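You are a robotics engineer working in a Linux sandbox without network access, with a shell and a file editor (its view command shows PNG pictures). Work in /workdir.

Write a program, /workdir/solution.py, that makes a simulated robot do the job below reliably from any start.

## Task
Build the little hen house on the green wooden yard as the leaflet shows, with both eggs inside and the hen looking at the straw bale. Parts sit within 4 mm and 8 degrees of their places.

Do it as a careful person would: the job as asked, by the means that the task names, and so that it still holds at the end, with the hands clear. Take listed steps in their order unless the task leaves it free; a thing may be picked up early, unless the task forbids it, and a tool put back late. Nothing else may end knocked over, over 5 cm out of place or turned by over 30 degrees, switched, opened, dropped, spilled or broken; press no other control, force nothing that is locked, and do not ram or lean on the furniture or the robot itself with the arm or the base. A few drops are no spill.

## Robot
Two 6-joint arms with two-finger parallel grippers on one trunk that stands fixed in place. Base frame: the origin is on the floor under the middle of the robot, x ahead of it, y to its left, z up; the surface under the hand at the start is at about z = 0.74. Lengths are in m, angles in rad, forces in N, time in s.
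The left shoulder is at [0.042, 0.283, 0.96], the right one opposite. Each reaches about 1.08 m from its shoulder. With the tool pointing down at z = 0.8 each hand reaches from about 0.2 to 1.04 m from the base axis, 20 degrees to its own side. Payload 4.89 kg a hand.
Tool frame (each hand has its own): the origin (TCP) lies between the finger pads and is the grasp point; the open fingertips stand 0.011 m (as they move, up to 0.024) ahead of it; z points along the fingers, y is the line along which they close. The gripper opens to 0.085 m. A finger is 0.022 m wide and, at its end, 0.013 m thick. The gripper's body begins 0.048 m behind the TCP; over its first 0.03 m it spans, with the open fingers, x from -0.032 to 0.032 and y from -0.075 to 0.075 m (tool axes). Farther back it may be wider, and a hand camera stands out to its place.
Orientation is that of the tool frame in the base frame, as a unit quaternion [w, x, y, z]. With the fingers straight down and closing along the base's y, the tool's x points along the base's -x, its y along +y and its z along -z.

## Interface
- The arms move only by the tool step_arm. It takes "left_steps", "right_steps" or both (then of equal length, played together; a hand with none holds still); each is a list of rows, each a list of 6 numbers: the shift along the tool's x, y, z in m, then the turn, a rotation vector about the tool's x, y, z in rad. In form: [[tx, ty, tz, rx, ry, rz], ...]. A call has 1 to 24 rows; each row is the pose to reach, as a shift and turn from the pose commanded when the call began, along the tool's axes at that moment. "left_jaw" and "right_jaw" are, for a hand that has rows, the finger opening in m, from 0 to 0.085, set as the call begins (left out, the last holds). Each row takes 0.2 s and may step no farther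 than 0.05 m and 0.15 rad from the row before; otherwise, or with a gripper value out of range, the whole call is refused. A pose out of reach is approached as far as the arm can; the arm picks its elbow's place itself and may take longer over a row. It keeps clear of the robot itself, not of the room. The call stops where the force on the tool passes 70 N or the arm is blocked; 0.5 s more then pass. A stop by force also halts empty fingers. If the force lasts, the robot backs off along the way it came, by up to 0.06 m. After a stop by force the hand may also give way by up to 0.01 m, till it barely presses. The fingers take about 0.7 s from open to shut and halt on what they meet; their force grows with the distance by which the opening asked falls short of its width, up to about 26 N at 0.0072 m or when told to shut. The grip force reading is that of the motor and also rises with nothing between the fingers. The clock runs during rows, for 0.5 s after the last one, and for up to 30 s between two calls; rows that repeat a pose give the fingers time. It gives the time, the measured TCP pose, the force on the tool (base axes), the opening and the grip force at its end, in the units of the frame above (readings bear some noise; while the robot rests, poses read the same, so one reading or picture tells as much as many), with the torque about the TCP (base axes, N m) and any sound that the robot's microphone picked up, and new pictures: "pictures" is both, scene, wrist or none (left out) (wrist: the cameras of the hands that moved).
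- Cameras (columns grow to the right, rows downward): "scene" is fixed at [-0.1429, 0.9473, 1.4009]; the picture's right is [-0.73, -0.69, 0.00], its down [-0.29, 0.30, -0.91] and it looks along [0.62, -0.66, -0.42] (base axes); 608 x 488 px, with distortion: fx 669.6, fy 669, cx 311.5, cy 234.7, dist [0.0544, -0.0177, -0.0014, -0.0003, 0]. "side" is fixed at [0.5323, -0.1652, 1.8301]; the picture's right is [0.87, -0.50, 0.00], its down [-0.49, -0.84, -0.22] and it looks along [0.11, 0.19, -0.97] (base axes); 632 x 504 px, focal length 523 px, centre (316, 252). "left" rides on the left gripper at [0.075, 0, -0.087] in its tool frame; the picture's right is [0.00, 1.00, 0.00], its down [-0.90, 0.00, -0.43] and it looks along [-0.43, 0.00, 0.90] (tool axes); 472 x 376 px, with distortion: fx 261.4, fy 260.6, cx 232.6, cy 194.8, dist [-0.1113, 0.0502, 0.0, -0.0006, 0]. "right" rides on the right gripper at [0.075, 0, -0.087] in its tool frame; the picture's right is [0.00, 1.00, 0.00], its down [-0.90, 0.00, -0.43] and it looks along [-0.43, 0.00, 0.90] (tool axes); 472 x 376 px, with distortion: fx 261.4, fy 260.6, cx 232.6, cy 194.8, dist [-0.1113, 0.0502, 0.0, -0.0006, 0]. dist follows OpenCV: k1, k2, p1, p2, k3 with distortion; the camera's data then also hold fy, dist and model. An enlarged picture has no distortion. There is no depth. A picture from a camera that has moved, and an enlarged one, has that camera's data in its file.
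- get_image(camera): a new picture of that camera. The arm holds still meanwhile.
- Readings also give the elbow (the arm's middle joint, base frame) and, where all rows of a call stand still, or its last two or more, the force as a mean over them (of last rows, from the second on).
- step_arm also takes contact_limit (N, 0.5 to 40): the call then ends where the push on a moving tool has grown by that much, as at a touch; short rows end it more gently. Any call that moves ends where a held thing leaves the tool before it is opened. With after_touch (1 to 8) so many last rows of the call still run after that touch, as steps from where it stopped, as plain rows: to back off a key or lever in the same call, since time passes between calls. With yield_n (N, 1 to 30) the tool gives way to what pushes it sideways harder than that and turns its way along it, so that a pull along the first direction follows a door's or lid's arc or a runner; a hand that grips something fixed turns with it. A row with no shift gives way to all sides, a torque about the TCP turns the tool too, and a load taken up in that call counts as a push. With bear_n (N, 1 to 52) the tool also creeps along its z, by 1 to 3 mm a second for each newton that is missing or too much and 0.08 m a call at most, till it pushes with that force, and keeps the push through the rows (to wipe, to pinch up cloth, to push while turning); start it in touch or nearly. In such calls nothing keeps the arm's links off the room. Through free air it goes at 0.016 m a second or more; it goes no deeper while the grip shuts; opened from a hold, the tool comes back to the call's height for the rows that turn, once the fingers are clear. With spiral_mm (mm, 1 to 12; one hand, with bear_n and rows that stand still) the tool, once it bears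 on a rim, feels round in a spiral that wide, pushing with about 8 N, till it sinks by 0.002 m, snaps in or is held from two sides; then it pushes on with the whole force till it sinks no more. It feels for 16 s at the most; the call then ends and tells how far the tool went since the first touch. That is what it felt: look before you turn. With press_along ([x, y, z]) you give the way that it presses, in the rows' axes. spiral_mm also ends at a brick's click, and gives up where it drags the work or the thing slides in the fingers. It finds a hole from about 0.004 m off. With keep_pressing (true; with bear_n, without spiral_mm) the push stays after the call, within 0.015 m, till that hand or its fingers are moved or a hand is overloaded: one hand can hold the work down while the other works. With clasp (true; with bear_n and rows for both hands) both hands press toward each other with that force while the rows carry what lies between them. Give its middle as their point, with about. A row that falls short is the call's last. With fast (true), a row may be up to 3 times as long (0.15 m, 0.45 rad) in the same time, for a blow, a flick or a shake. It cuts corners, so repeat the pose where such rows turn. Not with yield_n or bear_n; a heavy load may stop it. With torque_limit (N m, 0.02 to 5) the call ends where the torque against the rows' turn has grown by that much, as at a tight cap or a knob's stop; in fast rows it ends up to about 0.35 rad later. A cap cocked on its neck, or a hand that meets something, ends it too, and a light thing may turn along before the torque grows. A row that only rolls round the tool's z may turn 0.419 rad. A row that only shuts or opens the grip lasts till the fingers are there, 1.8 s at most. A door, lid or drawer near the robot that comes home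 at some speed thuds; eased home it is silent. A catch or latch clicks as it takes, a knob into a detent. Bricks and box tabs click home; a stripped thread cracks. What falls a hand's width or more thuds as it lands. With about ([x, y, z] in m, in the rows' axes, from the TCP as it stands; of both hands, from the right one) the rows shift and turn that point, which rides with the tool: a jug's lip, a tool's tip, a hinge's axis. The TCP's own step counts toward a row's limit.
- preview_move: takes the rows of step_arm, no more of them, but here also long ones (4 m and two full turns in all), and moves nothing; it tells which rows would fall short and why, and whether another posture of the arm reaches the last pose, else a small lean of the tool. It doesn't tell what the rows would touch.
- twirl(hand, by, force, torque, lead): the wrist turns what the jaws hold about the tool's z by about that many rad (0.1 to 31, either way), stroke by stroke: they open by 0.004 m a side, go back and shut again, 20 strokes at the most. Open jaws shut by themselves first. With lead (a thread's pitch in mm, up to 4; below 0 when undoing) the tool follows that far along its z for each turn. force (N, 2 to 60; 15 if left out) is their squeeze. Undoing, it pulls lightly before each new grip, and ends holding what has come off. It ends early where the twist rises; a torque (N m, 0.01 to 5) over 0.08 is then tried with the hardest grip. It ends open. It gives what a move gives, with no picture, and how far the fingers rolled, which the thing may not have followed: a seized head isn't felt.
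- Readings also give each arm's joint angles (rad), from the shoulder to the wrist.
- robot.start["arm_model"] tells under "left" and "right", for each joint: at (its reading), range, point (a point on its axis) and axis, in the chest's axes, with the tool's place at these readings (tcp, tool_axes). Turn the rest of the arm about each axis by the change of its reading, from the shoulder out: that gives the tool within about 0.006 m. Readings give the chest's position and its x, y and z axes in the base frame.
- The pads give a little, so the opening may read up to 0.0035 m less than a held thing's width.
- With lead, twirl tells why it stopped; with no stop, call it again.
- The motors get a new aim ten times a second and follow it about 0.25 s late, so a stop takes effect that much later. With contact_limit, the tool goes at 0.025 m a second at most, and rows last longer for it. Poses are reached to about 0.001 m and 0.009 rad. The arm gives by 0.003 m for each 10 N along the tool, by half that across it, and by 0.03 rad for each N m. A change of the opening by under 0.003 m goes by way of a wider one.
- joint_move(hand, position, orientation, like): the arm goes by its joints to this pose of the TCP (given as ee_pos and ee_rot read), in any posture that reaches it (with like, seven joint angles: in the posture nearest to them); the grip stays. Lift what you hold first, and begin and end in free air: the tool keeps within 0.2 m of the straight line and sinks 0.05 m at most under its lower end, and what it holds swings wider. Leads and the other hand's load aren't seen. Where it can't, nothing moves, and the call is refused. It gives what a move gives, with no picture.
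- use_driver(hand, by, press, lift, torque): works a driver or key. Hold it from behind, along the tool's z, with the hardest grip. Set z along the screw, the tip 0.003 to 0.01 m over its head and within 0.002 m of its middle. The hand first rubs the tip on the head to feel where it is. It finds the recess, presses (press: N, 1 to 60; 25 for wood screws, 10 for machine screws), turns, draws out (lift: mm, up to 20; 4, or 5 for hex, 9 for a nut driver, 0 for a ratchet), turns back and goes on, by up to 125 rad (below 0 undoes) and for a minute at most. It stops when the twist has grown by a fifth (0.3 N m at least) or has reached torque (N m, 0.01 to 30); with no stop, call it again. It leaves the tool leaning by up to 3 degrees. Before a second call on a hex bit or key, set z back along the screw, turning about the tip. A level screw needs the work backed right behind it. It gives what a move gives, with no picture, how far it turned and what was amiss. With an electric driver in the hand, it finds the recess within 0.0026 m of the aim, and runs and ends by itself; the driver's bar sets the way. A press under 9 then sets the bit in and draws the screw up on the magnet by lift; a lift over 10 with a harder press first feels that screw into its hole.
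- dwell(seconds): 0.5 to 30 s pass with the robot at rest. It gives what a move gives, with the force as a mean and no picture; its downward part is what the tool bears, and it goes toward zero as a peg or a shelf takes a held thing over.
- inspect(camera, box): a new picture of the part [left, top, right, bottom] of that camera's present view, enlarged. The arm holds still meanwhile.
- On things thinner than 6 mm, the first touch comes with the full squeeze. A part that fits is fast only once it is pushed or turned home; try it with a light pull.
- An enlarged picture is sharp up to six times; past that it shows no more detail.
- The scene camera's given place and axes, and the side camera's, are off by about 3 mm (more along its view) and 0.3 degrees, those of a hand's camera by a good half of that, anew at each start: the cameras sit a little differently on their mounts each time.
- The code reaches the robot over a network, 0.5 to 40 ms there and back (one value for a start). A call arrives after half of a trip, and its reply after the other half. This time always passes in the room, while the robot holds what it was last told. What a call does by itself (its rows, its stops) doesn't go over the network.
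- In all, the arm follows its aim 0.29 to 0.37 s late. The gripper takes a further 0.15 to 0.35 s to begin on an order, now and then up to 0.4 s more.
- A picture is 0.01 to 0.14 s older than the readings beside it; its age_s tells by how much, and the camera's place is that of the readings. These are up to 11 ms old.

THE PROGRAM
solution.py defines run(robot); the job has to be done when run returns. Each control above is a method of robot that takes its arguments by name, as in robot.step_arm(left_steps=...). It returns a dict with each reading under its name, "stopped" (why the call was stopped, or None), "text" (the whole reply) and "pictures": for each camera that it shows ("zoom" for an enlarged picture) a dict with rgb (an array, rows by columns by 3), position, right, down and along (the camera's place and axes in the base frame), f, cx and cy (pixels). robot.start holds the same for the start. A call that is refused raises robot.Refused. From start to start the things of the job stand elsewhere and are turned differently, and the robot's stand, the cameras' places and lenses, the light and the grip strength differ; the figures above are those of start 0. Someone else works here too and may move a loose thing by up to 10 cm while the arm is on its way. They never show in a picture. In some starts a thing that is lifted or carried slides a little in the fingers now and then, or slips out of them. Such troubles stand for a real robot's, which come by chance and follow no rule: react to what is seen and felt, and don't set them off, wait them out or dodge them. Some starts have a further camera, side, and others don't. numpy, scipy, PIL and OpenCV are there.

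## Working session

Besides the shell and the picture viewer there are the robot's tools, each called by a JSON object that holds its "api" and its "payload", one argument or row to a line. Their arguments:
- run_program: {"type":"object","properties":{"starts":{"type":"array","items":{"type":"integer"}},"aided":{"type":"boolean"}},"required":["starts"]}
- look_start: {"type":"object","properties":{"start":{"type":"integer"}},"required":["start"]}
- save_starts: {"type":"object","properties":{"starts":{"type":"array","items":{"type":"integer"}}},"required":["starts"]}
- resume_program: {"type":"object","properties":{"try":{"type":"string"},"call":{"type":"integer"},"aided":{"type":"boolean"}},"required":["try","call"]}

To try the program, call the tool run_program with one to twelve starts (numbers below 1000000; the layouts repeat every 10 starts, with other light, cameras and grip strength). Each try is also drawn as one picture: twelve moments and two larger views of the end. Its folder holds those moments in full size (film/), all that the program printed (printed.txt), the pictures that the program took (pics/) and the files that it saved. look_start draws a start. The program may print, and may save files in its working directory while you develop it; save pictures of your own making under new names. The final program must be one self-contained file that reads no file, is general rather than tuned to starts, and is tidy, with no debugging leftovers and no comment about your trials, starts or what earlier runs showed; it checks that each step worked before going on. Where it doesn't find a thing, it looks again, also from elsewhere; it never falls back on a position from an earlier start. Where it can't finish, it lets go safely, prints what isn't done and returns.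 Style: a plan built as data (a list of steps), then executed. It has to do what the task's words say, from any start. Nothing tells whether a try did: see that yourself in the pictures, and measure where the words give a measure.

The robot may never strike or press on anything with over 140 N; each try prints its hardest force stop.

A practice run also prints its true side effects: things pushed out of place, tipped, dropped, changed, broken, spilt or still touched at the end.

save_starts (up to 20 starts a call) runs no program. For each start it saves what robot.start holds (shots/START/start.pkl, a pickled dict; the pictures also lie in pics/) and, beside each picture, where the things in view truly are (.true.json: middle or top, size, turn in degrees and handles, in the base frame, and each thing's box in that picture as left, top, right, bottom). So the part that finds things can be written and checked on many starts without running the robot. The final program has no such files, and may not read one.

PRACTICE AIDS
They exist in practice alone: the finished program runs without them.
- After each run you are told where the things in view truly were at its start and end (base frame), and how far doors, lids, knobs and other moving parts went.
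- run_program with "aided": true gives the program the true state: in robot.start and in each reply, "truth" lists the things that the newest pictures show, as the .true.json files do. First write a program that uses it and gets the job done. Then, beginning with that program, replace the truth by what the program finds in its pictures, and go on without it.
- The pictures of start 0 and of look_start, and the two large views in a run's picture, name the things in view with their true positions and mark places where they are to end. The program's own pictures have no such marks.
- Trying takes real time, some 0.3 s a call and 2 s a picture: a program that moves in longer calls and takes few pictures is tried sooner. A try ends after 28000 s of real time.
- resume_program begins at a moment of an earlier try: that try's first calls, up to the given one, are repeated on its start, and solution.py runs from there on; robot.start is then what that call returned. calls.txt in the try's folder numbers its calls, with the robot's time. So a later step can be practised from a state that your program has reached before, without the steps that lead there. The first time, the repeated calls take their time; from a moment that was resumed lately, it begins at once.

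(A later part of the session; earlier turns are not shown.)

```bash
cd /workdir; cat src/40_robot.py src/25_plan.py
```

```text
# ---------------------------------------------------------------- the robot

DOWN = turn(Y, 180)
MOUNT = shift(0.075, 0, -0.087) @ turn(Y, -25.45) @ turn(Z, 90)
OPEN = 0.085
SKYLINE = 0.87  # nothing that lies or stands loose on the table is higher than this
PADDING = 7     # mm that the bulk of a hand keeps off things, over and above what its fingers keep
LINK = 0.07     # no link of an arm reaches farther than this from its skeleton


class Trouble(Exception):
    """A step went wrong in a way that looking again may mend."""


class Chain:
    """The kinematics of a six-joint arm in its elbow-up posture."""

    def __init__(self, model, chest, sign):
        points, across = np.array(model['point']) + chest, np.array(model['axis'][1])
        self.sign, self.base, self.limits = sign, points[0], np.delete(model['range'], 2, axis=0)
        inboard = (self.base - points) @ across
        flat = points + inboard[:, None] * across
        self.upper, self.fore = norm(flat[3] - flat[1]), norm(flat[4] - flat[3])
        self.offset, self.wrist = inboard[5], norm((flat[6] - flat[5])[:2])
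        self.hand = points[5, 2] - model['tcp'][2] - chest[2]

    def angles(self, tools):
        """The joint angles that come nearest to a tool pose, or to each of many."""
        x, y, z, position = np.moveaxis(tools[..., :3, :], (-1, -2), (0, 1))
        reach = (position.T - self.hand * z.T - self.base).T
        bearing = np.arctan2(reach[1], reach[0]) + np.arcsin(np.clip(self.offset / np.hypot(reach[0], reach[1]), -1, 1))

        def outward(vector):
            return vector[0] * np.cos(bearing) + vector[1] * np.sin(bearing)

        pitch = np.arctan2(outward(z), -z[2])
        out, up = outward(reach) - self.wrist * np.cos(pitch), reach[2] - self.wrist * np.sin(pitch)
        elbow = np.arccos(np.clip((out ** 2 + up ** 2 - self.upper ** 2 - self.fore ** 2) / (2 * self.upper * self.fore), -1, 1))
        shoulder = np.arctan2(out, up) - np.arctan2(self.fore * np.sin(elbow), self.upper + self.fore * np.cos(elbow))
        tilt = np.arccos(np.clip(self.sign * (z[0] * np.sin(bearing) - z[1] * np.cos(bearing)), -1, 1))
        roll = np.arctan2(*(outward(axis) * np.cos(pitch) + axis[2] * np.sin(pitch) for axis in (y, -x)))
        return np.stack([-self.sign * bearing, shoulder, elbow, shoulder + elbow + pitch, tilt, -self.sign * roll], -1)

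    def allows(self, angles, ease=1.0):
        """Whether the joints stay off their ends and the arm isn't stretched or folded, with an ease from 0 to 1."""
        inside = np.all(np.abs(angles - self.limits.mean(1)) < np.ptp(self.limits, axis=1) / 2 - 0.04 - 0.11 * ease, axis=-1)
        elbow, tilt = angles[..., 2], angles[..., 4]
        return inside & (elbow > 0.15 + 0.2 * ease) & (elbow < 2.5) & (np.abs(np.cos(tilt)) < 0.95 - 0.03 * ease)

    def forward(self, angles):
        """The tool's pose and the arm's skeleton at some joint angles."""
        bearing, shoulder, elbow, roll = -self.sign * angles[0], angles[1], angles[1] + angles[2], -self.sign * angles[5]
        outward, across = np.array([np.cos(bearing), np.sin(bearing), 0]), np.array([-np.sin(bearing), np.cos(bearing), 0])
        joint = self.base + self.upper * (np.sin(shoulder) * outward + np.cos(shoulder) * Z)
        end = joint + self.fore * (np.sin(elbow) * outward + np.cos(elbow) * Z)
        axis, inboard = np.cos(angles[3] - elbow) * outward + np.sin(angles[3] - elbow) * Z, -self.offset * across
        z = np.sin(angles[4]) * np.cross(across, axis) - self.sign * np.cos(angles[4]) * across
        x = -np.cos(roll) * axis - np.sin(roll) * np.cross(z, axis)
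        centre = end + inboard + self.wrist * axis
        skeleton = [self.base + inboard, joint + inboard, joint, end, end + inboard, centre, centre + 0.06 * z]
        return pose(centre + self.hand * z, np.c_[x, np.cross(z, x), z]), np.array(skeleton)


class Posture:
    """The space that an arm takes up, with its hand and what that holds."""

    def __init__(self, chain, angles, opening, held=None):
        self.tool, skeleton = chain.forward(angles)
        self.balls = np.vstack([np.linspace(a, b, count, endpoint=False)
                                for a, b, count in zip(skeleton, skeleton[1:], (8, 2, 8, 3, 2, 2))] + [skeleton[-1]])
        self.load = [Thing(held.shape, self.tool @ held.pose)] if held else []
        self.opening, self.things = opening, [hand_at(self.tool, opening, PADDING)] + self.load

    @property
    def hand(self):
        return hand_at(self.tool, self.opening)

    @property
    def lowest(self):
        return min(thing.corners[:, 2].min() for thing in self.things)

    def room(self, scene, limit):
        """The room between all this and some things, up to a limit."""
        for thing in self.things:
            limit = gap(thing, scene, limit)
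        return link_room(self.balls[:17], self.things, link_room(self.balls, scene, limit))

    def arm_room(self, other, limit):
        """The room between the links of this arm and all of another one, and the other way round."""
        limit = min(limit, norm(self.balls[:, None] - other.balls).min() - 2 * LINK)
        return link_room(self.balls, other.things, link_room(other.balls, self.things, limit))


def link_room(balls, things, limit):
    for thing in things:
        if limit > 0 and norm(balls - thing.centre).min() < thing.shape.radius + LINK + limit:
            limit = thing.shape.clearance(apply(inverse(thing.pose), balls), limit + LINK) - LINK
    return limit


class Arm:
    """One arm: its readings, its plain moves and its camera. `held` is the part in its fingers, in the tool frame."""

    def __init__(self, body, side, sign):
        self.body, self.side, self.sign = body, side, sign
        self.chain = Chain(body.reply['arm_model'][side], np.array(body.reply['chest position']), sign)
        self.aim, self.jaw, self.held, self.mount, self.gains = self.tool, OPEN, None, MOUNT, np.ones(3)

    @property
    def other(self):
        return next(arm for arm in self.body.arms if arm is not self)

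    @property
    def tool(self):
        reply = self.body.reply
        return pose(reply[f'{self.side}_ee_pos'], Rotation.from_quat(np.roll(reply[f'{self.side}_ee_rot'], -1)).as_matrix())

    @property
    def width(self):
        return self.body.reply[f'{self.side}_width']

    @property
    def now(self):
        return Posture(self.chain, self.chain.angles(self.tool), self.width, self.held)

    def posture(self, tool, opening, held=None, ease=1.0):
        """The arm at a tool pose; None where that is out of reach."""
        angles = self.chain.angles(tool)
        return Posture(self.chain, angles, opening, held) if self.chain.allows(angles, ease) else None

    def follow(self, poses, jaw=None, rest=0, **options):
        """Goes through tool poses, and tells whether the arm stopped before the last one."""
        poses = list(poses) + [poses[-1]] * rest
        for first in range(0, len(poses), 24):
            steps = [inverse(self.aim) @ matrix for matrix in poses[first:first + 24]]
            rows = {f'{self.side}_steps': [np.r_[step[:3, 3], to_rotvec(step[:3, :3])].tolist() for step in steps]}
            if jaw is not None and first == 0:
                self.jaw = rows[f'{self.side}_jaw'] = float(np.clip(jaw, 0, OPEN))
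            try:
                self.body.reply = reply = self.body.robot.step_arm(**rows, **options)
            except self.body.robot.Refused as refusal:
                raise Trouble(f'a move was refused: {refusal}') from refusal
            astray = reply['stopped'] or 'bear_n' in options or 'out of reach' in reply['text']
            self.aim = self.tool if astray else squared(self.aim @ steps[-1])
            if reply['stopped']:
                return True
        return False

    def slide(self, goal, pace=0.02, **options):
        """Goes straight to a pose, by a pace a row, and tells whether the arm stopped before it."""
        twist = difference(goal, self.aim)
        rows = int(max(norm(twist[:3]) / pace, norm(twist[3:]) / 0.1)) + 1
        return self.follow([nudged(self.aim, twist * (k + 1) / rows) for k in range(rows)], **options)

    def settle(self, goal, tolerance, point=np.zeros(3)):
        """Corrects the aim till a point of the tool frame reads within a tolerance of where it is at the goal."""
        there = shift(*point)
        for _ in range(8):
            twist = difference(goal @ there, self.tool @ there)
            twist[3:] *= norm(twist[3:]) > 0.008
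            if norm(twist[:3]) < tolerance and not twist[3:].any():
                return
            if self.slide(nudged(self.aim @ there, 0.75 * twist) @ inverse(there), rest=1):
                raise Trouble(f'the {self.side} arm was stopped')

    def set_jaw(self, opening):
        self.follow([self.aim], jaw=opening, rest=1)

    def check_hold(self):
        if self.width < 1.5 * MM or 'left the' in (self.body.reply['stopped'] or ''):
            raise Trouble(f'the {self.held.shape.name} slipped out of the fingers')

    def get_clear(self, scene):
        """Draws the hand off things that it stands close to: up if it holds a part, else back along the fingers or up."""
        for _ in range(6):
            goals = [shift(z=0.025) @ self.aim] + [self.aim @ shift(z=-0.025)] * (not self.held)
            options = [posture for goal in goals if (posture := self.posture(goal, self.width, self.held, ease=0))]
            if self.now.room(scene, 0.01) > 2 * MM or not options:
                return
            self.slide(max(options[::-1], key=lambda posture: max(posture.room(scene, 0.02), 0)).tool, pace=0.005, contact_limit=15)

    def view(self, points=None):
        """A picture from the hand's camera, enlarged to show some points if they are given."""
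        if points is None:
            picture = self.body.robot.get_image(camera=self.side)['pictures'][self.side]
        else:
            picture = self.body.robot.inspect(camera=self.side, box=self.box_around(points))['pictures']['zoom']
        axes = np.c_[picture['right'], picture['down'], picture['along']]
        tool = squared(pose(self.tool[:3, 3], axes @ MOUNT[:3, :3].T))
        return View(picture, tool @ self.mount, self.side, [hand_at(arm.tool, arm.width) for arm in self.body.arms], self.gains)

    def box_around(self, points):
        lens = self.body.lenses[self.side]
        local, size = apply(inverse(self.tool @ self.mount), points), np.array(lens['rgb'].shape[1::-1])
        flat = np.clip(local[:, :2] / np.maximum(local[:, 2:], 0.01), -1, 1)
        k1, k2 = lens.get('dist', (0, 0))[:2]
        square = (flat ** 2).sum(1, keepdims=True)
        pixels = np.clip(lens['f'] * flat * (1 + k1 * square + k2 * square ** 2) + (lens['cx'], lens['cy']), 0, size)
        half = size / 2 * np.clip(((np.ptp(pixels, axis=0) + 24) / size).max(), 1 / 6, 1)
        middle = np.clip((pixels.min(0) + pixels.max(0)) / 2, half, size - half)
        return np.r_[middle - half, middle + half].round().astype(int).tolist()


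class Body:
    """The whole robot and its latest readings."""

    def __init__(self, robot):
        self.robot, self.reply, self.lenses = robot, robot.start, robot.start['pictures']
        self.arms = [Arm(self, 'left', 1), Arm(self, 'right', -1)]


# ---------------------------------------------------------------- ways through the air

def reachable(arm, tool):
    """The pose, drawn toward the arm's base as far as it takes to reach it."""
    inward = unit((arm.chain.base - tool[:3, 3]) * (1, 1, 0))
    poses = (shift(*inward * distance) @ tool for distance in np.arange(0, 0.3, 0.01))
    return next((matrix for matrix in poses if arm.chain.allows(arm.chain.angles(matrix))), tool)


def straight_rows(chain, poses):
    """Joint angles in short steps along straight lines through some poses, with a rest at each."""
    rows = []
    for start, end in zip(poses, poses[1:]):
        twist = difference(end, start)
        shares = np.linspace(0, 1, int(max(norm(twist[:3]) / 0.02, norm(twist[3:]) / 0.1)) + 2)[1:]
        if norm(twist) > 1e-4:
            rows += [chain.angles(nudged(start, twist * share)) for share in (*shares, 1)]
    return rows


def joint_rows(chain, poses):
    """Joint angles in short, even steps through some poses, with a rest at each."""
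    rows = []
    for start, end in zip(poses, poses[1:]):
        one, other = chain.angles(start), chain.angles(end)
        tools = [chain.forward(angles)[0] for angles in np.linspace(one, other, 13)]
        steps = np.array([difference(a, b) for a, b in zip(tools, tools[1:])])
        count = int(12 * max(norm(steps[:, :3]).max() / 0.04, norm(steps[:, 3:]).max() / 0.13)) + 1
        rows += [*np.linspace(one, other, count + 1)[1:], other, other]
    return rows


def way(arm, goal, scene):
    """Postures that take an arm to a goal over the things of the scene and past the other arm; None if none do."""
    other, chain = arm.other.now, arm.chain
    obstacles = scene + other.things

    def posture(angles):
        return Posture(chain, angles, arm.width if arm.held else max(arm.width, arm.jaw), arm.held)

    def room(there, limit):
        return there.arm_room(other, there.room(obstacles, limit))

    def clear(angles):
        there = posture(angles)
        wanted = min([0.012] + [0.7 * spare + 0.08 * norm(there.tool[:3, 3] - end.tool[:3, 3]) for end, spare in zip(ends, spares)])
        return chain.allows(angles, -0.2) and room(there, wanted) > 0.999 * wanted

    def climb(end, height):
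        """Poses from an end of the way up to a height, after a step aside if there is no room straight above."""
        for aside in [(0, 0), *ring(0.04, sides=8), *ring(0.08, sides=8)]:
            beside = shift(*aside) @ end.tool
            poses = [end.tool, beside, reachable(arm, shift(z=max(height - end.lowest, 0)) @ beside)]
            if all(map(clear, straight_rows(chain, poses))):
                return poses
        return None

    def routes():
        if norm(goal[:3, 3] - arm.aim[:3, 3]) < 0.05:
            yield joint_rows(chain, [arm.aim, goal])
        top = max([SKYLINE] + [thing.corners[:, 2].max() for thing in scene if thing.shape is not LEAFLET])
        for height in sorted({SKYLINE + 0.02, top + 0.02, top + 0.08, top + 0.15}):
            if (up := climb(ends[0], height)) and (down := climb(ends[1], height)):
                for vias in ([], [parking(arm)]) if height > top else ([],):
                    aloft = joint_rows(chain, [up[-1], *vias, down[-1]])
                    yield straight_rows(chain, up) + aloft + straight_rows(chain, down[::-1])

    ends = [posture(chain.angles(tool)) for tool in (arm.aim, goal)]
    spares = [max(room(end, 0.025), 0) for end in ends]
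    if not spares[1] or not chain.allows(chain.angles(goal), 0):
        return None
    return next((list(map(posture, rows)) for rows in routes() if all(map(clear, rows))), None)


def parking(arm):
    """Where a hand waits, high up and on its own side."""
    return shift(0.5, 0.4 * arm.sign, 1.12) @ DOWN


def camera_at(eye, yaw, pitch):
    """The tool pose that puts the hand's camera at a place, looking toward yaw and by pitch off straight down."""
    tool = turn(Z, yaw) @ turn(Y, 25.45 - pitch) @ DOWN
    return shift(*eye - (tool @ MOUNT)[:3, 3]) @ tool


def viewpoints(arm, points, scene, eyes, distance):
    """Tool poses for a picture of some points, the best first: unhindered, and unlike the views from the given eyes."""
    centre, options = (points.min(0) + points.max(0)) / 2, []
    for yaw, pitch, reach in itertools.product(range(-180, 180, 20), (15, 35, 55), distance + np.array([0, 0.06, 0.12])):
        direction = apply(turn(Z, yaw) @ turn(Y, -pitch), -Z)
        eye = centre - reach * direction
        tool = camera_at(eye, yaw, pitch + 10)
        if np.isfinite(cost := strain(arm, tool)) and hand_at(tool, OPEN).corners[:, 2].min() > SKYLINE:
            hidden = np.mean(cast(scene, eye, unit(points - eye))[0] < norm(points - eye) - 3 * MM)
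            alike = sum(np.exp(-(angle(direction, unit(centre - other)) / 50) ** 2) for other in eyes)
            options.append((2 * hidden + alike + 2 * reach + 0.01 * cost + 0.001 * turn_between(tool, arm.aim), tool))
    return [tool for _, tool in sorted(options, key=lambda option: option[0])]


def strain(arm, tools):
    """How awkward tool poses are for an arm: leaning, far off, or with the camera turned away; endless if out of reach."""
    lean, outward = angle(tools[..., :3, 2], -Z), (tools[..., :3, 3] - arm.chain.base) * (1, 1, 0)
    cost = 0.3 * lean + 30 * norm(outward) + 2 * (unit(outward) * tools[..., :3, 0]).sum(-1)
    return np.where(arm.chain.allows(arm.chain.angles(tools)) & (lean < 92), cost, np.inf)


# ---------------------------------------------------------------- the leaflet's steps

@dataclass(eq=False)
class Step:
    """Put a part at a place, given in the yard's frame.

    `on` names the steps whose parts receive it, `under` the step whose part shuts it in."""
    name: str
    part: Part
    place: np.ndarray
    on: tuple = ()
    under: str = ''


def at(x, y, z, yaw=0):
    return shift_mm(x, y, z) @ turn(Z, yaw)


# The yard's frame has its origin on the yard under the middle of the house; the path leads to the front along -x.
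POSTS = ('back left post', 'back right post', 'front left post', 'front right post')
PLAN = [
    Step('nest', NEST, at(0, 0, -6), under='ceiling frame'),
    Step('left egg', EGG, at(0, 16, 6), on=('nest',), under='ceiling frame'),
    Step('right egg', EGG, at(0, -16, 6), on=('nest',), under='ceiling frame'),
    Step('back left post', POST, at(50, 60, -17), under='ceiling frame'),
    Step('back right post', POST, at(50, -60, -17), under='ceiling frame'),
    Step('front left post', POST, at(-50, 60, -17), under='ceiling frame'),
    Step('front right post', POST, at(-50, -60, -17), under='ceiling frame'),
    Step('back wall', PLAIN_WALL, at(50, 0, 0, yaw=90), on=POSTS[:2], under='ceiling frame'),
    Step('left wall', WINDOW_WALL, at(0, 60, 0), on=POSTS[::2], under='ceiling frame'),
    Step('right wall', WINDOW_WALL, at(0, -60, 0), on=POSTS[1::2], under='ceiling frame'),
    Step('front wall', DOOR_WALL, at(-50, 0, 0, yaw=90), on=POSTS[2:], under='ceiling frame'),
    Step('ceiling frame', FRAME, at(0, 0, 81), on=POSTS, under='roof'),
    Step('back gable', GABLE, at(50, 0, 91, yaw=90), on=('ceiling frame',), under='roof'),
    Step('front gable', GABLE, at(-50, 0, 91, yaw=90), on=('ceiling frame',), under='roof'),
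    Step('roof', ROOF, at(0, 0, 141), on=('back gable', 'front gable')),
    Step('straw bale', BALE, at(-105, 65, -8)),
    Step('hen', HEN, at(-105, -60, -12, yaw=90)),
    Step('weather vane', VANE, at(0, 0, 172.5, yaw=-90), on=('roof',)),
]
```

```bash
cd /workdir; cat src/10_shapes.py src/20_parts.py
```

```text
"""Builds the hen house from the leaflet.

The parts are found by fitting their outlines to the hand cameras' pictures. Each step of PLAN takes one part,
measures how it lies in the fingers while the other hand watches, feels it into its place and checks it there.
"""
import contextlib
import functools
import itertools
from collections import Counter
from dataclasses import dataclass, field, replace

import cv2
import numpy as np
from scipy.optimize import linear_sum_assignment
from scipy.spatial import ConvexHull
from scipy.spatial.transform import Rotation

MM = 0.001
DEG = np.pi / 180
X, Y, Z = np.eye(3)
GREEN, BLUE, GREY, WOOD, PINK, YELLOW, ORANGE, ANY = range(8)


# ---------------------------------------------------------------- poses

def pose(position=(0, 0, 0), rotation=np.eye(3)):
    matrix = np.eye(4)
    matrix[:3, :3], matrix[:3, 3] = rotation, position
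    return matrix


def shift(x=0.0, y=0.0, z=0.0):
    return pose((x, y, z))


def shift_mm(x=0.0, y=0.0, z=0.0):
    return shift(x * MM, y * MM, z * MM)


def from_rotvec(vector):
    return Rotation.from_rotvec(vector).as_matrix()


def to_rotvec(rotation):
    return Rotation.from_matrix(rotation).as_rotvec()


def turn(axis, degrees):
    return pose(rotation=from_rotvec(axis * degrees * DEG))


def squared(matrix):
    """The pose with its axes made exactly square."""
    return pose(matrix[:3, 3], Rotation.from_matrix(matrix[:3, :3]).as_matrix())


def inverse(matrix):
    return pose(-matrix[:3, :3].T @ matrix[:3, 3], matrix[:3, :3].T)


def apply(matrix, points):
    return np.asarray(points) @ matrix[:3, :3].T + matrix[:3, 3]


def nudged(matrix, twist):
    """The pose shifted and turned about its own origin, along the base's axes."""
    return pose(matrix[:3, 3] + twist[:3], from_rotvec(twist[3:]) @ matrix[:3, :3])


def difference(goal, matrix):
    """The twist that nudges a pose onto the goal."""
    return np.r_[goal[:3, 3] - matrix[:3, 3], to_rotvec(goal[:3, :3] @ matrix[:3, :3].T)]


def turn_between(one, other):
    """By how many degrees two poses are turned from each other."""
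    return norm(difference(one, other)[3:]) / DEG


def norm(vectors):
    return np.linalg.norm(vectors, axis=-1)


def unit(vectors):
    return vectors / np.maximum(norm(vectors), 1e-12)[..., None]


def heading(vector):
    return np.arctan2(vector[1], vector[0]) / DEG


def angle(one, other):
    return np.arccos(np.clip(one @ other, -1, 1)) / DEG


def swing(start, end):
    """The shortest turn that takes one direction to another, as a rotation vector."""
    return unit(np.cross(start, end)) * angle(start, end)[..., None] * DEG


# ---------------------------------------------------------------- shapes

class Solid:
    """The convex hull of points given in mm, less any convex holes."""

    def __init__(self, points, colour=ANY, holes=()):
        points = np.asarray(points, float) * MM
        hull = ConvexHull(points)
        _, first, face = np.unique(hull.equations.round(6) + 0.0, axis=0, return_index=True, return_inverse=True)
        self.normals, self.offsets = hull.equations[first, :3], hull.equations[first, 3]
        self.corners, self.colour, self.holes = points[hull.vertices], colour, holes
        self.low, self.high = points.min(0), points.max(0)
        self.centre, self.volume = (self.low + self.high) / 2, hull.volume
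        self.radius = norm(points - self.centre).max()
        edges, sides = [], []
        for index, (triangle, neighbours) in enumerate(zip(hull.simplices, hull.neighbors)):
            for k, other in enumerate(neighbours):
                if face[index] < face[other]:
                    edges.append(points[np.delete(triangle, k)])
                    sides.append((face[index], face[other]))
        self.edges, self.sides = np.array(edges), np.array(sides)

    def span(self, origin, rays):
        """Where each ray enters and leaves the hull, and through which faces."""
        slope = rays @ self.normals.T
        slope[slope == 0] = 1e-12
        depth = -(self.normals @ origin + self.offsets) / slope
        entering, leaving = np.where(slope < 0, depth, -np.inf), np.where(slope > 0, depth, np.inf)
        return entering.max(1), leaving.min(1), entering.argmax(1), leaving.argmin(1)

    def cast(self, origin, rays):
        """The distance along each ray to the surface, and the surface's normal there."""
        near, far, face, _ = self.span(origin, rays)
        normal = self.normals[face]
        for hole in self.holes:
            begin, end, _, wall = hole.span(origin, rays)
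            inside = (begin <= near + 1e-6) & (near < end)
            near[inside], normal[inside] = end[inside], -hole.normals[wall[inside]]
        return np.where((near < far - 1e-6) & (near > 0), near, np.inf), normal

    def distance(self, points):
        """A lower bound on each point's distance from the solid, negative inside it."""
        distance = (self.normals @ points.T + self.offsets[:, None]).max(0)
        beside = norm(np.maximum(np.abs(points - self.centre) - (self.high - self.centre), 0))
        distance = np.where(beside > 0, np.maximum(distance, beside), distance)
        for hole in self.holes:
            walls = (self.corners @ hole.normals.T + hole.offsets).max(0) > 1e-6
            distance = np.maximum(distance, -(hole.normals[walls] @ points.T + hole.offsets[walls, None]).max(0))
        return distance


class Shape:
    """A rigid body made of solids; the first one has its main colour."""

    def __init__(self, *solids):
        self.solids, self.colour = solids, solids[0].colour
        self.corners = np.vstack([solid.corners for solid in solids])
        self.centre = (self.corners.min(0) + self.corners.max(0)) / 2
        self.radius = norm(self.corners - self.centre).max()

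    def wire(self):
        """Points along the edges."""
        edges = np.concatenate([piece.edges for solid in self.solids for piece in (solid, *solid.holes)])
        points = np.vstack([np.linspace(a, b, int(norm(b - a) / (3.5 * MM)) + 2) for a, b in edges])
        return points[np.unique((points / (2.5 * MM)).round(), axis=0, return_index=True)[1]]

    def distance(self, points):
        return np.min([solid.distance(points) for solid in self.solids], axis=0)

    def clearance(self, points, limit):
        """The least distance of the points from the shape, or the limit if they are all farther off."""
        points = within(points, self.corners.min(0), self.corners.max(0), limit)
        for solid in self.solids if len(points) else ():
            near = within(points, solid.low, solid.high, limit)
            if len(near):
                limit = min(limit, solid.distance(near).min())
        return limit


def within(points, low, high, margin):
    """Those of the points that lie in a box or near it."""
    inside = np.abs(points - (low + high) / 2) < (high - low) / 2 + max(margin, 0)
    return points[inside[:, 0] & inside[:, 1] & inside[:, 2]]


@dataclass(eq=False)
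class Thing:
    shape: Shape
    pose: np.ndarray

    @property
    def centre(self):
        return apply(self.pose, self.shape.centre)

    @property
    def corners(self):
        return apply(self.pose, self.shape.corners)


def gap(thing, others, limit):
    """The room between a thing and the nearest of some others, up to a limit; negative where they overlap."""
    low, high = thing.corners.min(0), thing.corners.max(0)
    for other in others:
        corners = other.corners
        if limit > 0 and np.all(corners.min(0) < high + limit) and np.all(corners.max(0) > low - limit):
            relative = inverse(other.pose) @ thing.pose
            limit = other.shape.clearance(apply(relative, thing.shape.wire), limit)
            limit = thing.shape.clearance(apply(inverse(relative), other.shape.wire), limit)
    return limit


def cast(things, origin, rays):
    """For unit rays from one origin: distance, index of the thing hit (-1: none), its colour and normal."""
    depth, owner = np.full(len(rays), np.inf), np.full(len(rays), -1)
    colour, normal = np.full(len(rays), ANY), np.zeros((len(rays), 3))

    def passing(centre, radius, directions):
        return np.flatnonzero(centre @ centre - np.maximum(directions @ centre, 0) ** 2 < radius ** 2)

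    for index, thing in enumerate(things):
        near = passing(thing.centre - origin, thing.shape.radius, rays)
        if not len(near):
            continue
        start, directions = apply(inverse(thing.pose), origin), rays[near] @ thing.pose[:3, :3]
        for solid in thing.shape.solids:
            some = passing(solid.centre - start, solid.radius, directions)
            if len(some):
                distance, facing = solid.cast(start, directions[some])
                closer = distance < depth[near[some]]
                hit = near[some][closer]
                depth[hit], owner[hit], colour[hit] = distance[closer], index, solid.colour
                normal[hit] = facing[closer] @ thing.pose[:3, :3].T
    return depth, owner, colour, normal


def box(x, y, z):
    """The corners of a box; each extent is a range, or a width about zero."""
    return list(itertools.product(*[(-s / 2, s / 2) if np.isscalar(s) else s for s in (x, y, z)]))


def moved(points, x=0.0, y=0.0, z=0.0):
    return np.asarray(points, float) + (x, y, z)


def ring(a, b=None, sides=20):
    angles = np.arange(sides) * 2 * np.pi / sides
    return np.c_[a * np.cos(angles), (b or a) * np.sin(angles)]


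def lathe(*profile, sides=20):
    """The points of a body turned about z, from (radius, height) pairs."""
    return np.vstack([np.c_[ring(radius, sides=sides), np.full(sides, height)] for radius, height in profile])


def sheet(outline, thickness):
    """The points of an outline in x and z, given a thickness along y."""
    return [(x, y, z) for x, z in outline for y in (-thickness / 2, thickness / 2)]


def cushion(length, width, height, rounding):
    """The points of a box whose edges are all rounded."""
    ball = lathe(*[(rounding * np.cos(a), rounding * np.sin(a)) for a in np.linspace(-90, 90, 7) * DEG], sides=12)
    return np.vstack([ball + corner for corner in box(length - 2 * rounding, width - 2 * rounding, (rounding, height - rounding))])


def slab(length, width, heights, rounding):
    """The points of a box whose upright edges are rounded."""
    return [(a * (length / 2 - rounding) + x, b * (width / 2 - rounding) + y, z)
            for a in (-1, 1) for b in (-1, 1) for x, y in ring(rounding, sides=12) for z in heights]


# ---------------------------------------------------------------- the kit, in mm

class Part(Shape):
    """A kind of part.

    pinches: where fingers can close on it, each as (direction, width, point midway between the pads);
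    rounds: the same for its solids that are round about z, each as (direction, width, the solid's index);
    twins: the poses that lay the part onto itself; depth: how far it sinks into its place;
    drop: how far short of that it may be let go, where the fingers can't follow."""

    def __init__(self, name, *solids, twins, depth, drop=0, pinches=(), rounds=()):
        super().__init__(*solids)
        self.name, self.twins, self.pinches, self.rounds = name, twins, pinches, rounds
        self.depth, self.drop = depth * MM, drop * MM


def about_z(count):
    return [turn(Z, 360 * k / count) for k in range(count)]


def either_way_up(height):
    return about_z(2) + [shift_mm(z=height) @ turn(axis, 180) for axis in (X, Y)]


def wall(name, length, *features, holes=()):
    return Part(name, Solid(box(length, 4, (0, 79)), PINK, holes), *features, depth=81,
                pinches=[(Y, 4, (0, 0, 0)), (Z, 79, (0, 0, 39.5))], twins=about_z(2) if features else either_way_up(79))


def disc(radius, height, thickness, colour):
    return Solid(sheet(ring(radius) + (0, height), thickness), colour)


CORNERS = list(itertools.product((-1, 1), repeat=2))
BOARD_TOP, TABLE_TOP = -25.5, -33.5

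YARD = Shape(
    Solid(moved(slab(220, 240, (BOARD_TOP, 0), 6), -35), GREEN,
          [Solid(moved(box(18.7, 18.7, (-17, 0)), 50 * x, 60 * y)) for x, y in CORNERS]
          + [Solid(box(39, 69, (-6, 0))), Solid(moved(box(15, 20.9, (-12, 0)), -105, -60)),
             Solid(moved(box(29.2, 45.2, (-8, 0)), -105, 65))]),
    Solid(box((-143, -55), 40, (0, 0.1)), WOOD))
BRACKETS = Shape(*[Solid(moved(box(a, b, (BOARD_TOP, -15.5)), x * (119 - a / 2) - 35, y * (129 - b / 2)), WOOD)
                   for x, y in CORNERS for a, b in ((38, 8), (8, 38))])
GROUND = Shape(Solid(box((-165, 175), 840, (TABLE_TOP, BOARD_TOP))), Solid(box((-198, 500), 1030, (-62, TABLE_TOP))))
SIDE_TABLE = Shape(Solid(box((-198, 500), (-1000, -515), (-62, TABLE_TOP)), GREY))
TABLES = (GROUND, SIDE_TABLE)
POST_RACK, WALL_RACK, TRAY = (Shape(Solid(box(*size, (0, 17)), GREY)) for size in ((285, 42), (160, 260), (128, 148)))
PATCH = Shape(Solid(box(240, 240, (0, 20))))
LEAFLET = Shape(Solid(sheet([(0, 0), (150, 260), (160, 260), (160, -8), (5, -8)], 420), GREY))

NEST = Part(
    'nest', Solid(slab(38, 68, (0, 20), 2), ORANGE, [Solid(moved(lathe((12.3, 20), (12.3, 12)), 0, y)) for y in (-16, 16)]),
    pinches=[(X, 38, (0, 0, 0)), (Y, 68, (0, 0, 0)), (Z, 20, (0, 0, 10))], twins=about_z(2), depth=6)
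EGG = Part(
    'egg', Solid(lathe((3.9, 0), (7.5, 1.5), (10.1, 4), (11.8, 7.5), (12.6, 11.6), (12.5, 16), (11.7, 20.4), (10.2, 24.5), (8.3, 28),
                       (5.9, 30.5), (2.9, 32), sides=18), GREY),
    rounds=[(X, 25, 0)], twins=about_z(6), depth=8, drop=5)
POST = Part(
    'post', Solid(box(18, 18, (0, 17)), GREY), Solid(box(8.2, 8.2, (17, 98)), GREY),
    *[Solid(moved(box(6.5, 6.5, (17, 98)), 5.75 * x, 5.75 * y), GREY) for x, y in CORNERS],
    Solid(lathe((2.9, 98), (2.9, 104), (1.7, 107), sides=12), WOOD),
    pinches=[(X, 18, (0, 0, 0))], twins=about_z(4), depth=17)
PLAIN_WALL = wall('plain wall', 110)
WINDOW_WALL = wall('window wall', 90, disc(16, 52.5, 4.2, GREY), disc(12, 52.5, 4.4, ANY))
DOOR_WALL = wall('doorway wall', 110, Solid(box(56, 4, (0, 62)), GREY, [Solid(box(48, 4, (0, 58)))]),
                 holes=[Solid(box(56, 4, (0, 62)))])
FRAME = Part(
    'ceiling frame',
    Solid(box(124, 144, (0, 10)), WOOD,
          [Solid(box(68, 88, (0, 10)))] + [Solid(moved(box(4.6, 61.3, (0, 10)), x)) for x in (-50, 50)]
          + [Solid(moved(lathe((3.7, 0), (3.7, 10), sides=12), 50 * x, 60 * y)) for x, y in CORNERS]),
    pinches=[(X, 28, (48, 0, 0)), (Y, 28, (0, 58, 0)), (Z, 10, (0, 0, 5))], twins=either_way_up(10), depth=9)
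GABLE = Part(
    'gable', Solid(sheet([(-74, 0), (74, 0), (0, 50)], 4), YELLOW), Solid(box(60, 4, (-9, 0)), YELLOW), disc(8, 20, 4.2, GREY),
    pinches=[(Y, 4, (0, 0, 0)), (Z, 59, (0, 0, 20.5))], twins=about_z(2), depth=9)
ROOF = Part(
    'roof',
    *[Solid([(x, side * y, z) for x in (-72, 72) for y, z in ((0, 0), (86, -58), (88, -55), (0, 4.4))], BLUE) for side in (-1, 1)],
    Solid(box(144, 16, (-1, 24.5)), GREY, [Solid(lathe((3.4, 11.5), (3.4, 24.5), sides=12))]),
    Solid([(x, y, z) for x in (-46, 46) for y, z in ((0, 0), (20.7, -14), (-20.7, -14))], WOOD),
    pinches=[(Y, 16, (0, 0, 0)), (unit(np.array([0, 58, 86])), 3.6, (0, 0, 2.2))], twins=about_z(2), depth=14)
BALE = Part(
    'straw bale', Solid(cushion(28, 44, 30, 2.1), YELLOW),
    pinches=[(X, 28, (0, 0, 0)), (Y, 44, (0, 0, 0)), (Z, 30, (0, 0, 15))], twins=either_way_up(30), depth=8)
HEN = Part(
    'hen', Solid(sheet(ring(22.4, 16.4, 24) + (0, 32.2), 13.2), ORANGE), Solid(box(19, 13.6, (0.3, 18)), ORANGE),
    Solid(sheet([(-22.5, 33.8), (-29.7, 53.2), (-29, 55.6), (-20.3, 56.5), (-10.4, 41.5)], 13), ORANGE),
    Solid(sheet([(5.8, 44), (7.7, 56.6), (10.4, 61.5), (14.8, 63.2), (19.6, 61.7), (23.2, 58.5), (23, 54), (21, 38)], 13), ORANGE),
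    Solid(sheet([(8.3, 61), (8.3, 65.8), (10.6, 68.2), (22.2, 68.2), (24.4, 65.8), (24.4, 61)], 4.2), ORANGE),
    Solid(sheet([(23, 53), (23, 58), (31.4, 54.7)], 5), YELLOW),
    pinches=[(Y, 14, (0, 0, 0)), (X, 45, (0, 0, 0))], twins=about_z(1), depth=12)
VANE = Part(
    'weather vane', Solid(lathe(*[(9 * np.cos(a), 9 * np.sin(a)) for a in np.linspace(-51, 80, 8) * DEG], sides=16), YELLOW),
    Solid(lathe((3, -7), (3, -16.5), (1.8, -19), sides=12), WOOD), Solid(lathe((2, 8), (2, 23), sides=12), YELLOW),
    Solid(box((-18, 14), 3, (21, 25)), YELLOW), Solid(sheet([(14, 16), (14, 30), (26, 23)], 3), YELLOW),
    Solid(sheet([(-26, 16), (-26, 30), (-17.5, 25), (-17.5, 21)], 3), YELLOW),
    pinches=[(Y, 3, (0, 0, 0))], rounds=[(X, 6, 1)] + [(turn(Y, tilt)[:3, 0], 18, 0) for tilt in (0, -20, 20)],
    twins=about_z(1), depth=12)

# What each holder's slots can take, and how it stands there.
SEATS = {
    POST_RACK: {POST: [shift_mm(x, 0, 4) for x in (-112.5, -37.5, 37.5, 112.5)]},
    WALL_RACK: {GABLE: [shift_mm(0, y, 17.5) for y in range(-110, 111, 44)],
                **{part: [shift_mm(0, y, 3.5) @ turn(X, lean) for y in range(-110, 111, 44) for lean in (-3, 3)]
                   for part in (DOOR_WALL, WINDOW_WALL, PLAIN_WALL)}},
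    TRAY: {EGG: [shift_mm(36 * x, 46 * y, 12) for x, y in CORNERS],
           HEN: [shift_mm(36 * x, 34 * y, 5) @ turn(Z, way) for x, y in CORNERS for way in (-90, 90)],
           VANE: [shift_mm(36 * x, 34 * y, 24) @ turn(Z, way) for x, y in CORNERS for way in (0, 90, 180, 270)]}}


def tip_depth(opening):
    """How far ahead of the TCP the fingertips stand."""
    return np.sqrt(0.0575 ** 2 - (opening / 2 - 0.0057) ** 2) - 0.033


@functools.lru_cache(maxsize=None)
def gripper(opening, padding):
    """The hand in its tool frame, for an opening in whole mm. All that lies behind the fingers is thickened by a padding."""
    pad, tip = opening / 2, tip_depth(opening * MM) / MM

    def padded(points, across):
        return np.vstack([moved(points, *corner) for corner in box(2 * padding, across, 2 * padding)])

    def side(width, *outline):
        return np.array([(x, y, z) for x in (-width / 2, width / 2) for y, z in outline])

    finger = side(22, (pad, tip), (pad + 7.5, tip), (pad + 13.5, tip - 6), (pad + 13.5, tip - 40), (pad, tip - 40))
    links = [side(30, (pad + 1, tip - 40), (pad + 15, tip - 38), (pad + 33, tip - 47), (pad + 33, tip - 57), (pad + 3, tip - 57)),
             side(39, (pad + 2.5, tip - 46), (pad + 16, tip - 46), (21, -84), (7, -84)),
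             side(26, (62, -35), (76, -35), (71, -95), (40, -92), (40, -78))]
    body = [box(60, 46, (-102, -48)) + box(64, 84, (-102, -78)), lathe((39, -102), (39, -170), sides=12),
            box((-57, -30), 36, (-124, -84)),
            box((62, 99), 36, (-118, -91)) + box((75, 90), 36, (-91, -84)) + box((35, 40), 12, (-128, -116))]
    halves = [finger] + [padded(link, (0, padding)) for link in links]
    return Shape(*[Solid(half * (1, sign, 1)) for half in halves for sign in (-1, 1)],
                 *[Solid(padded(points, 2 * padding)) for points in body])


def hand_at(tool, opening, padding=0):
    return Thing(gripper(int(np.clip(round(opening / MM), 0, 85)), padding), tool)
```

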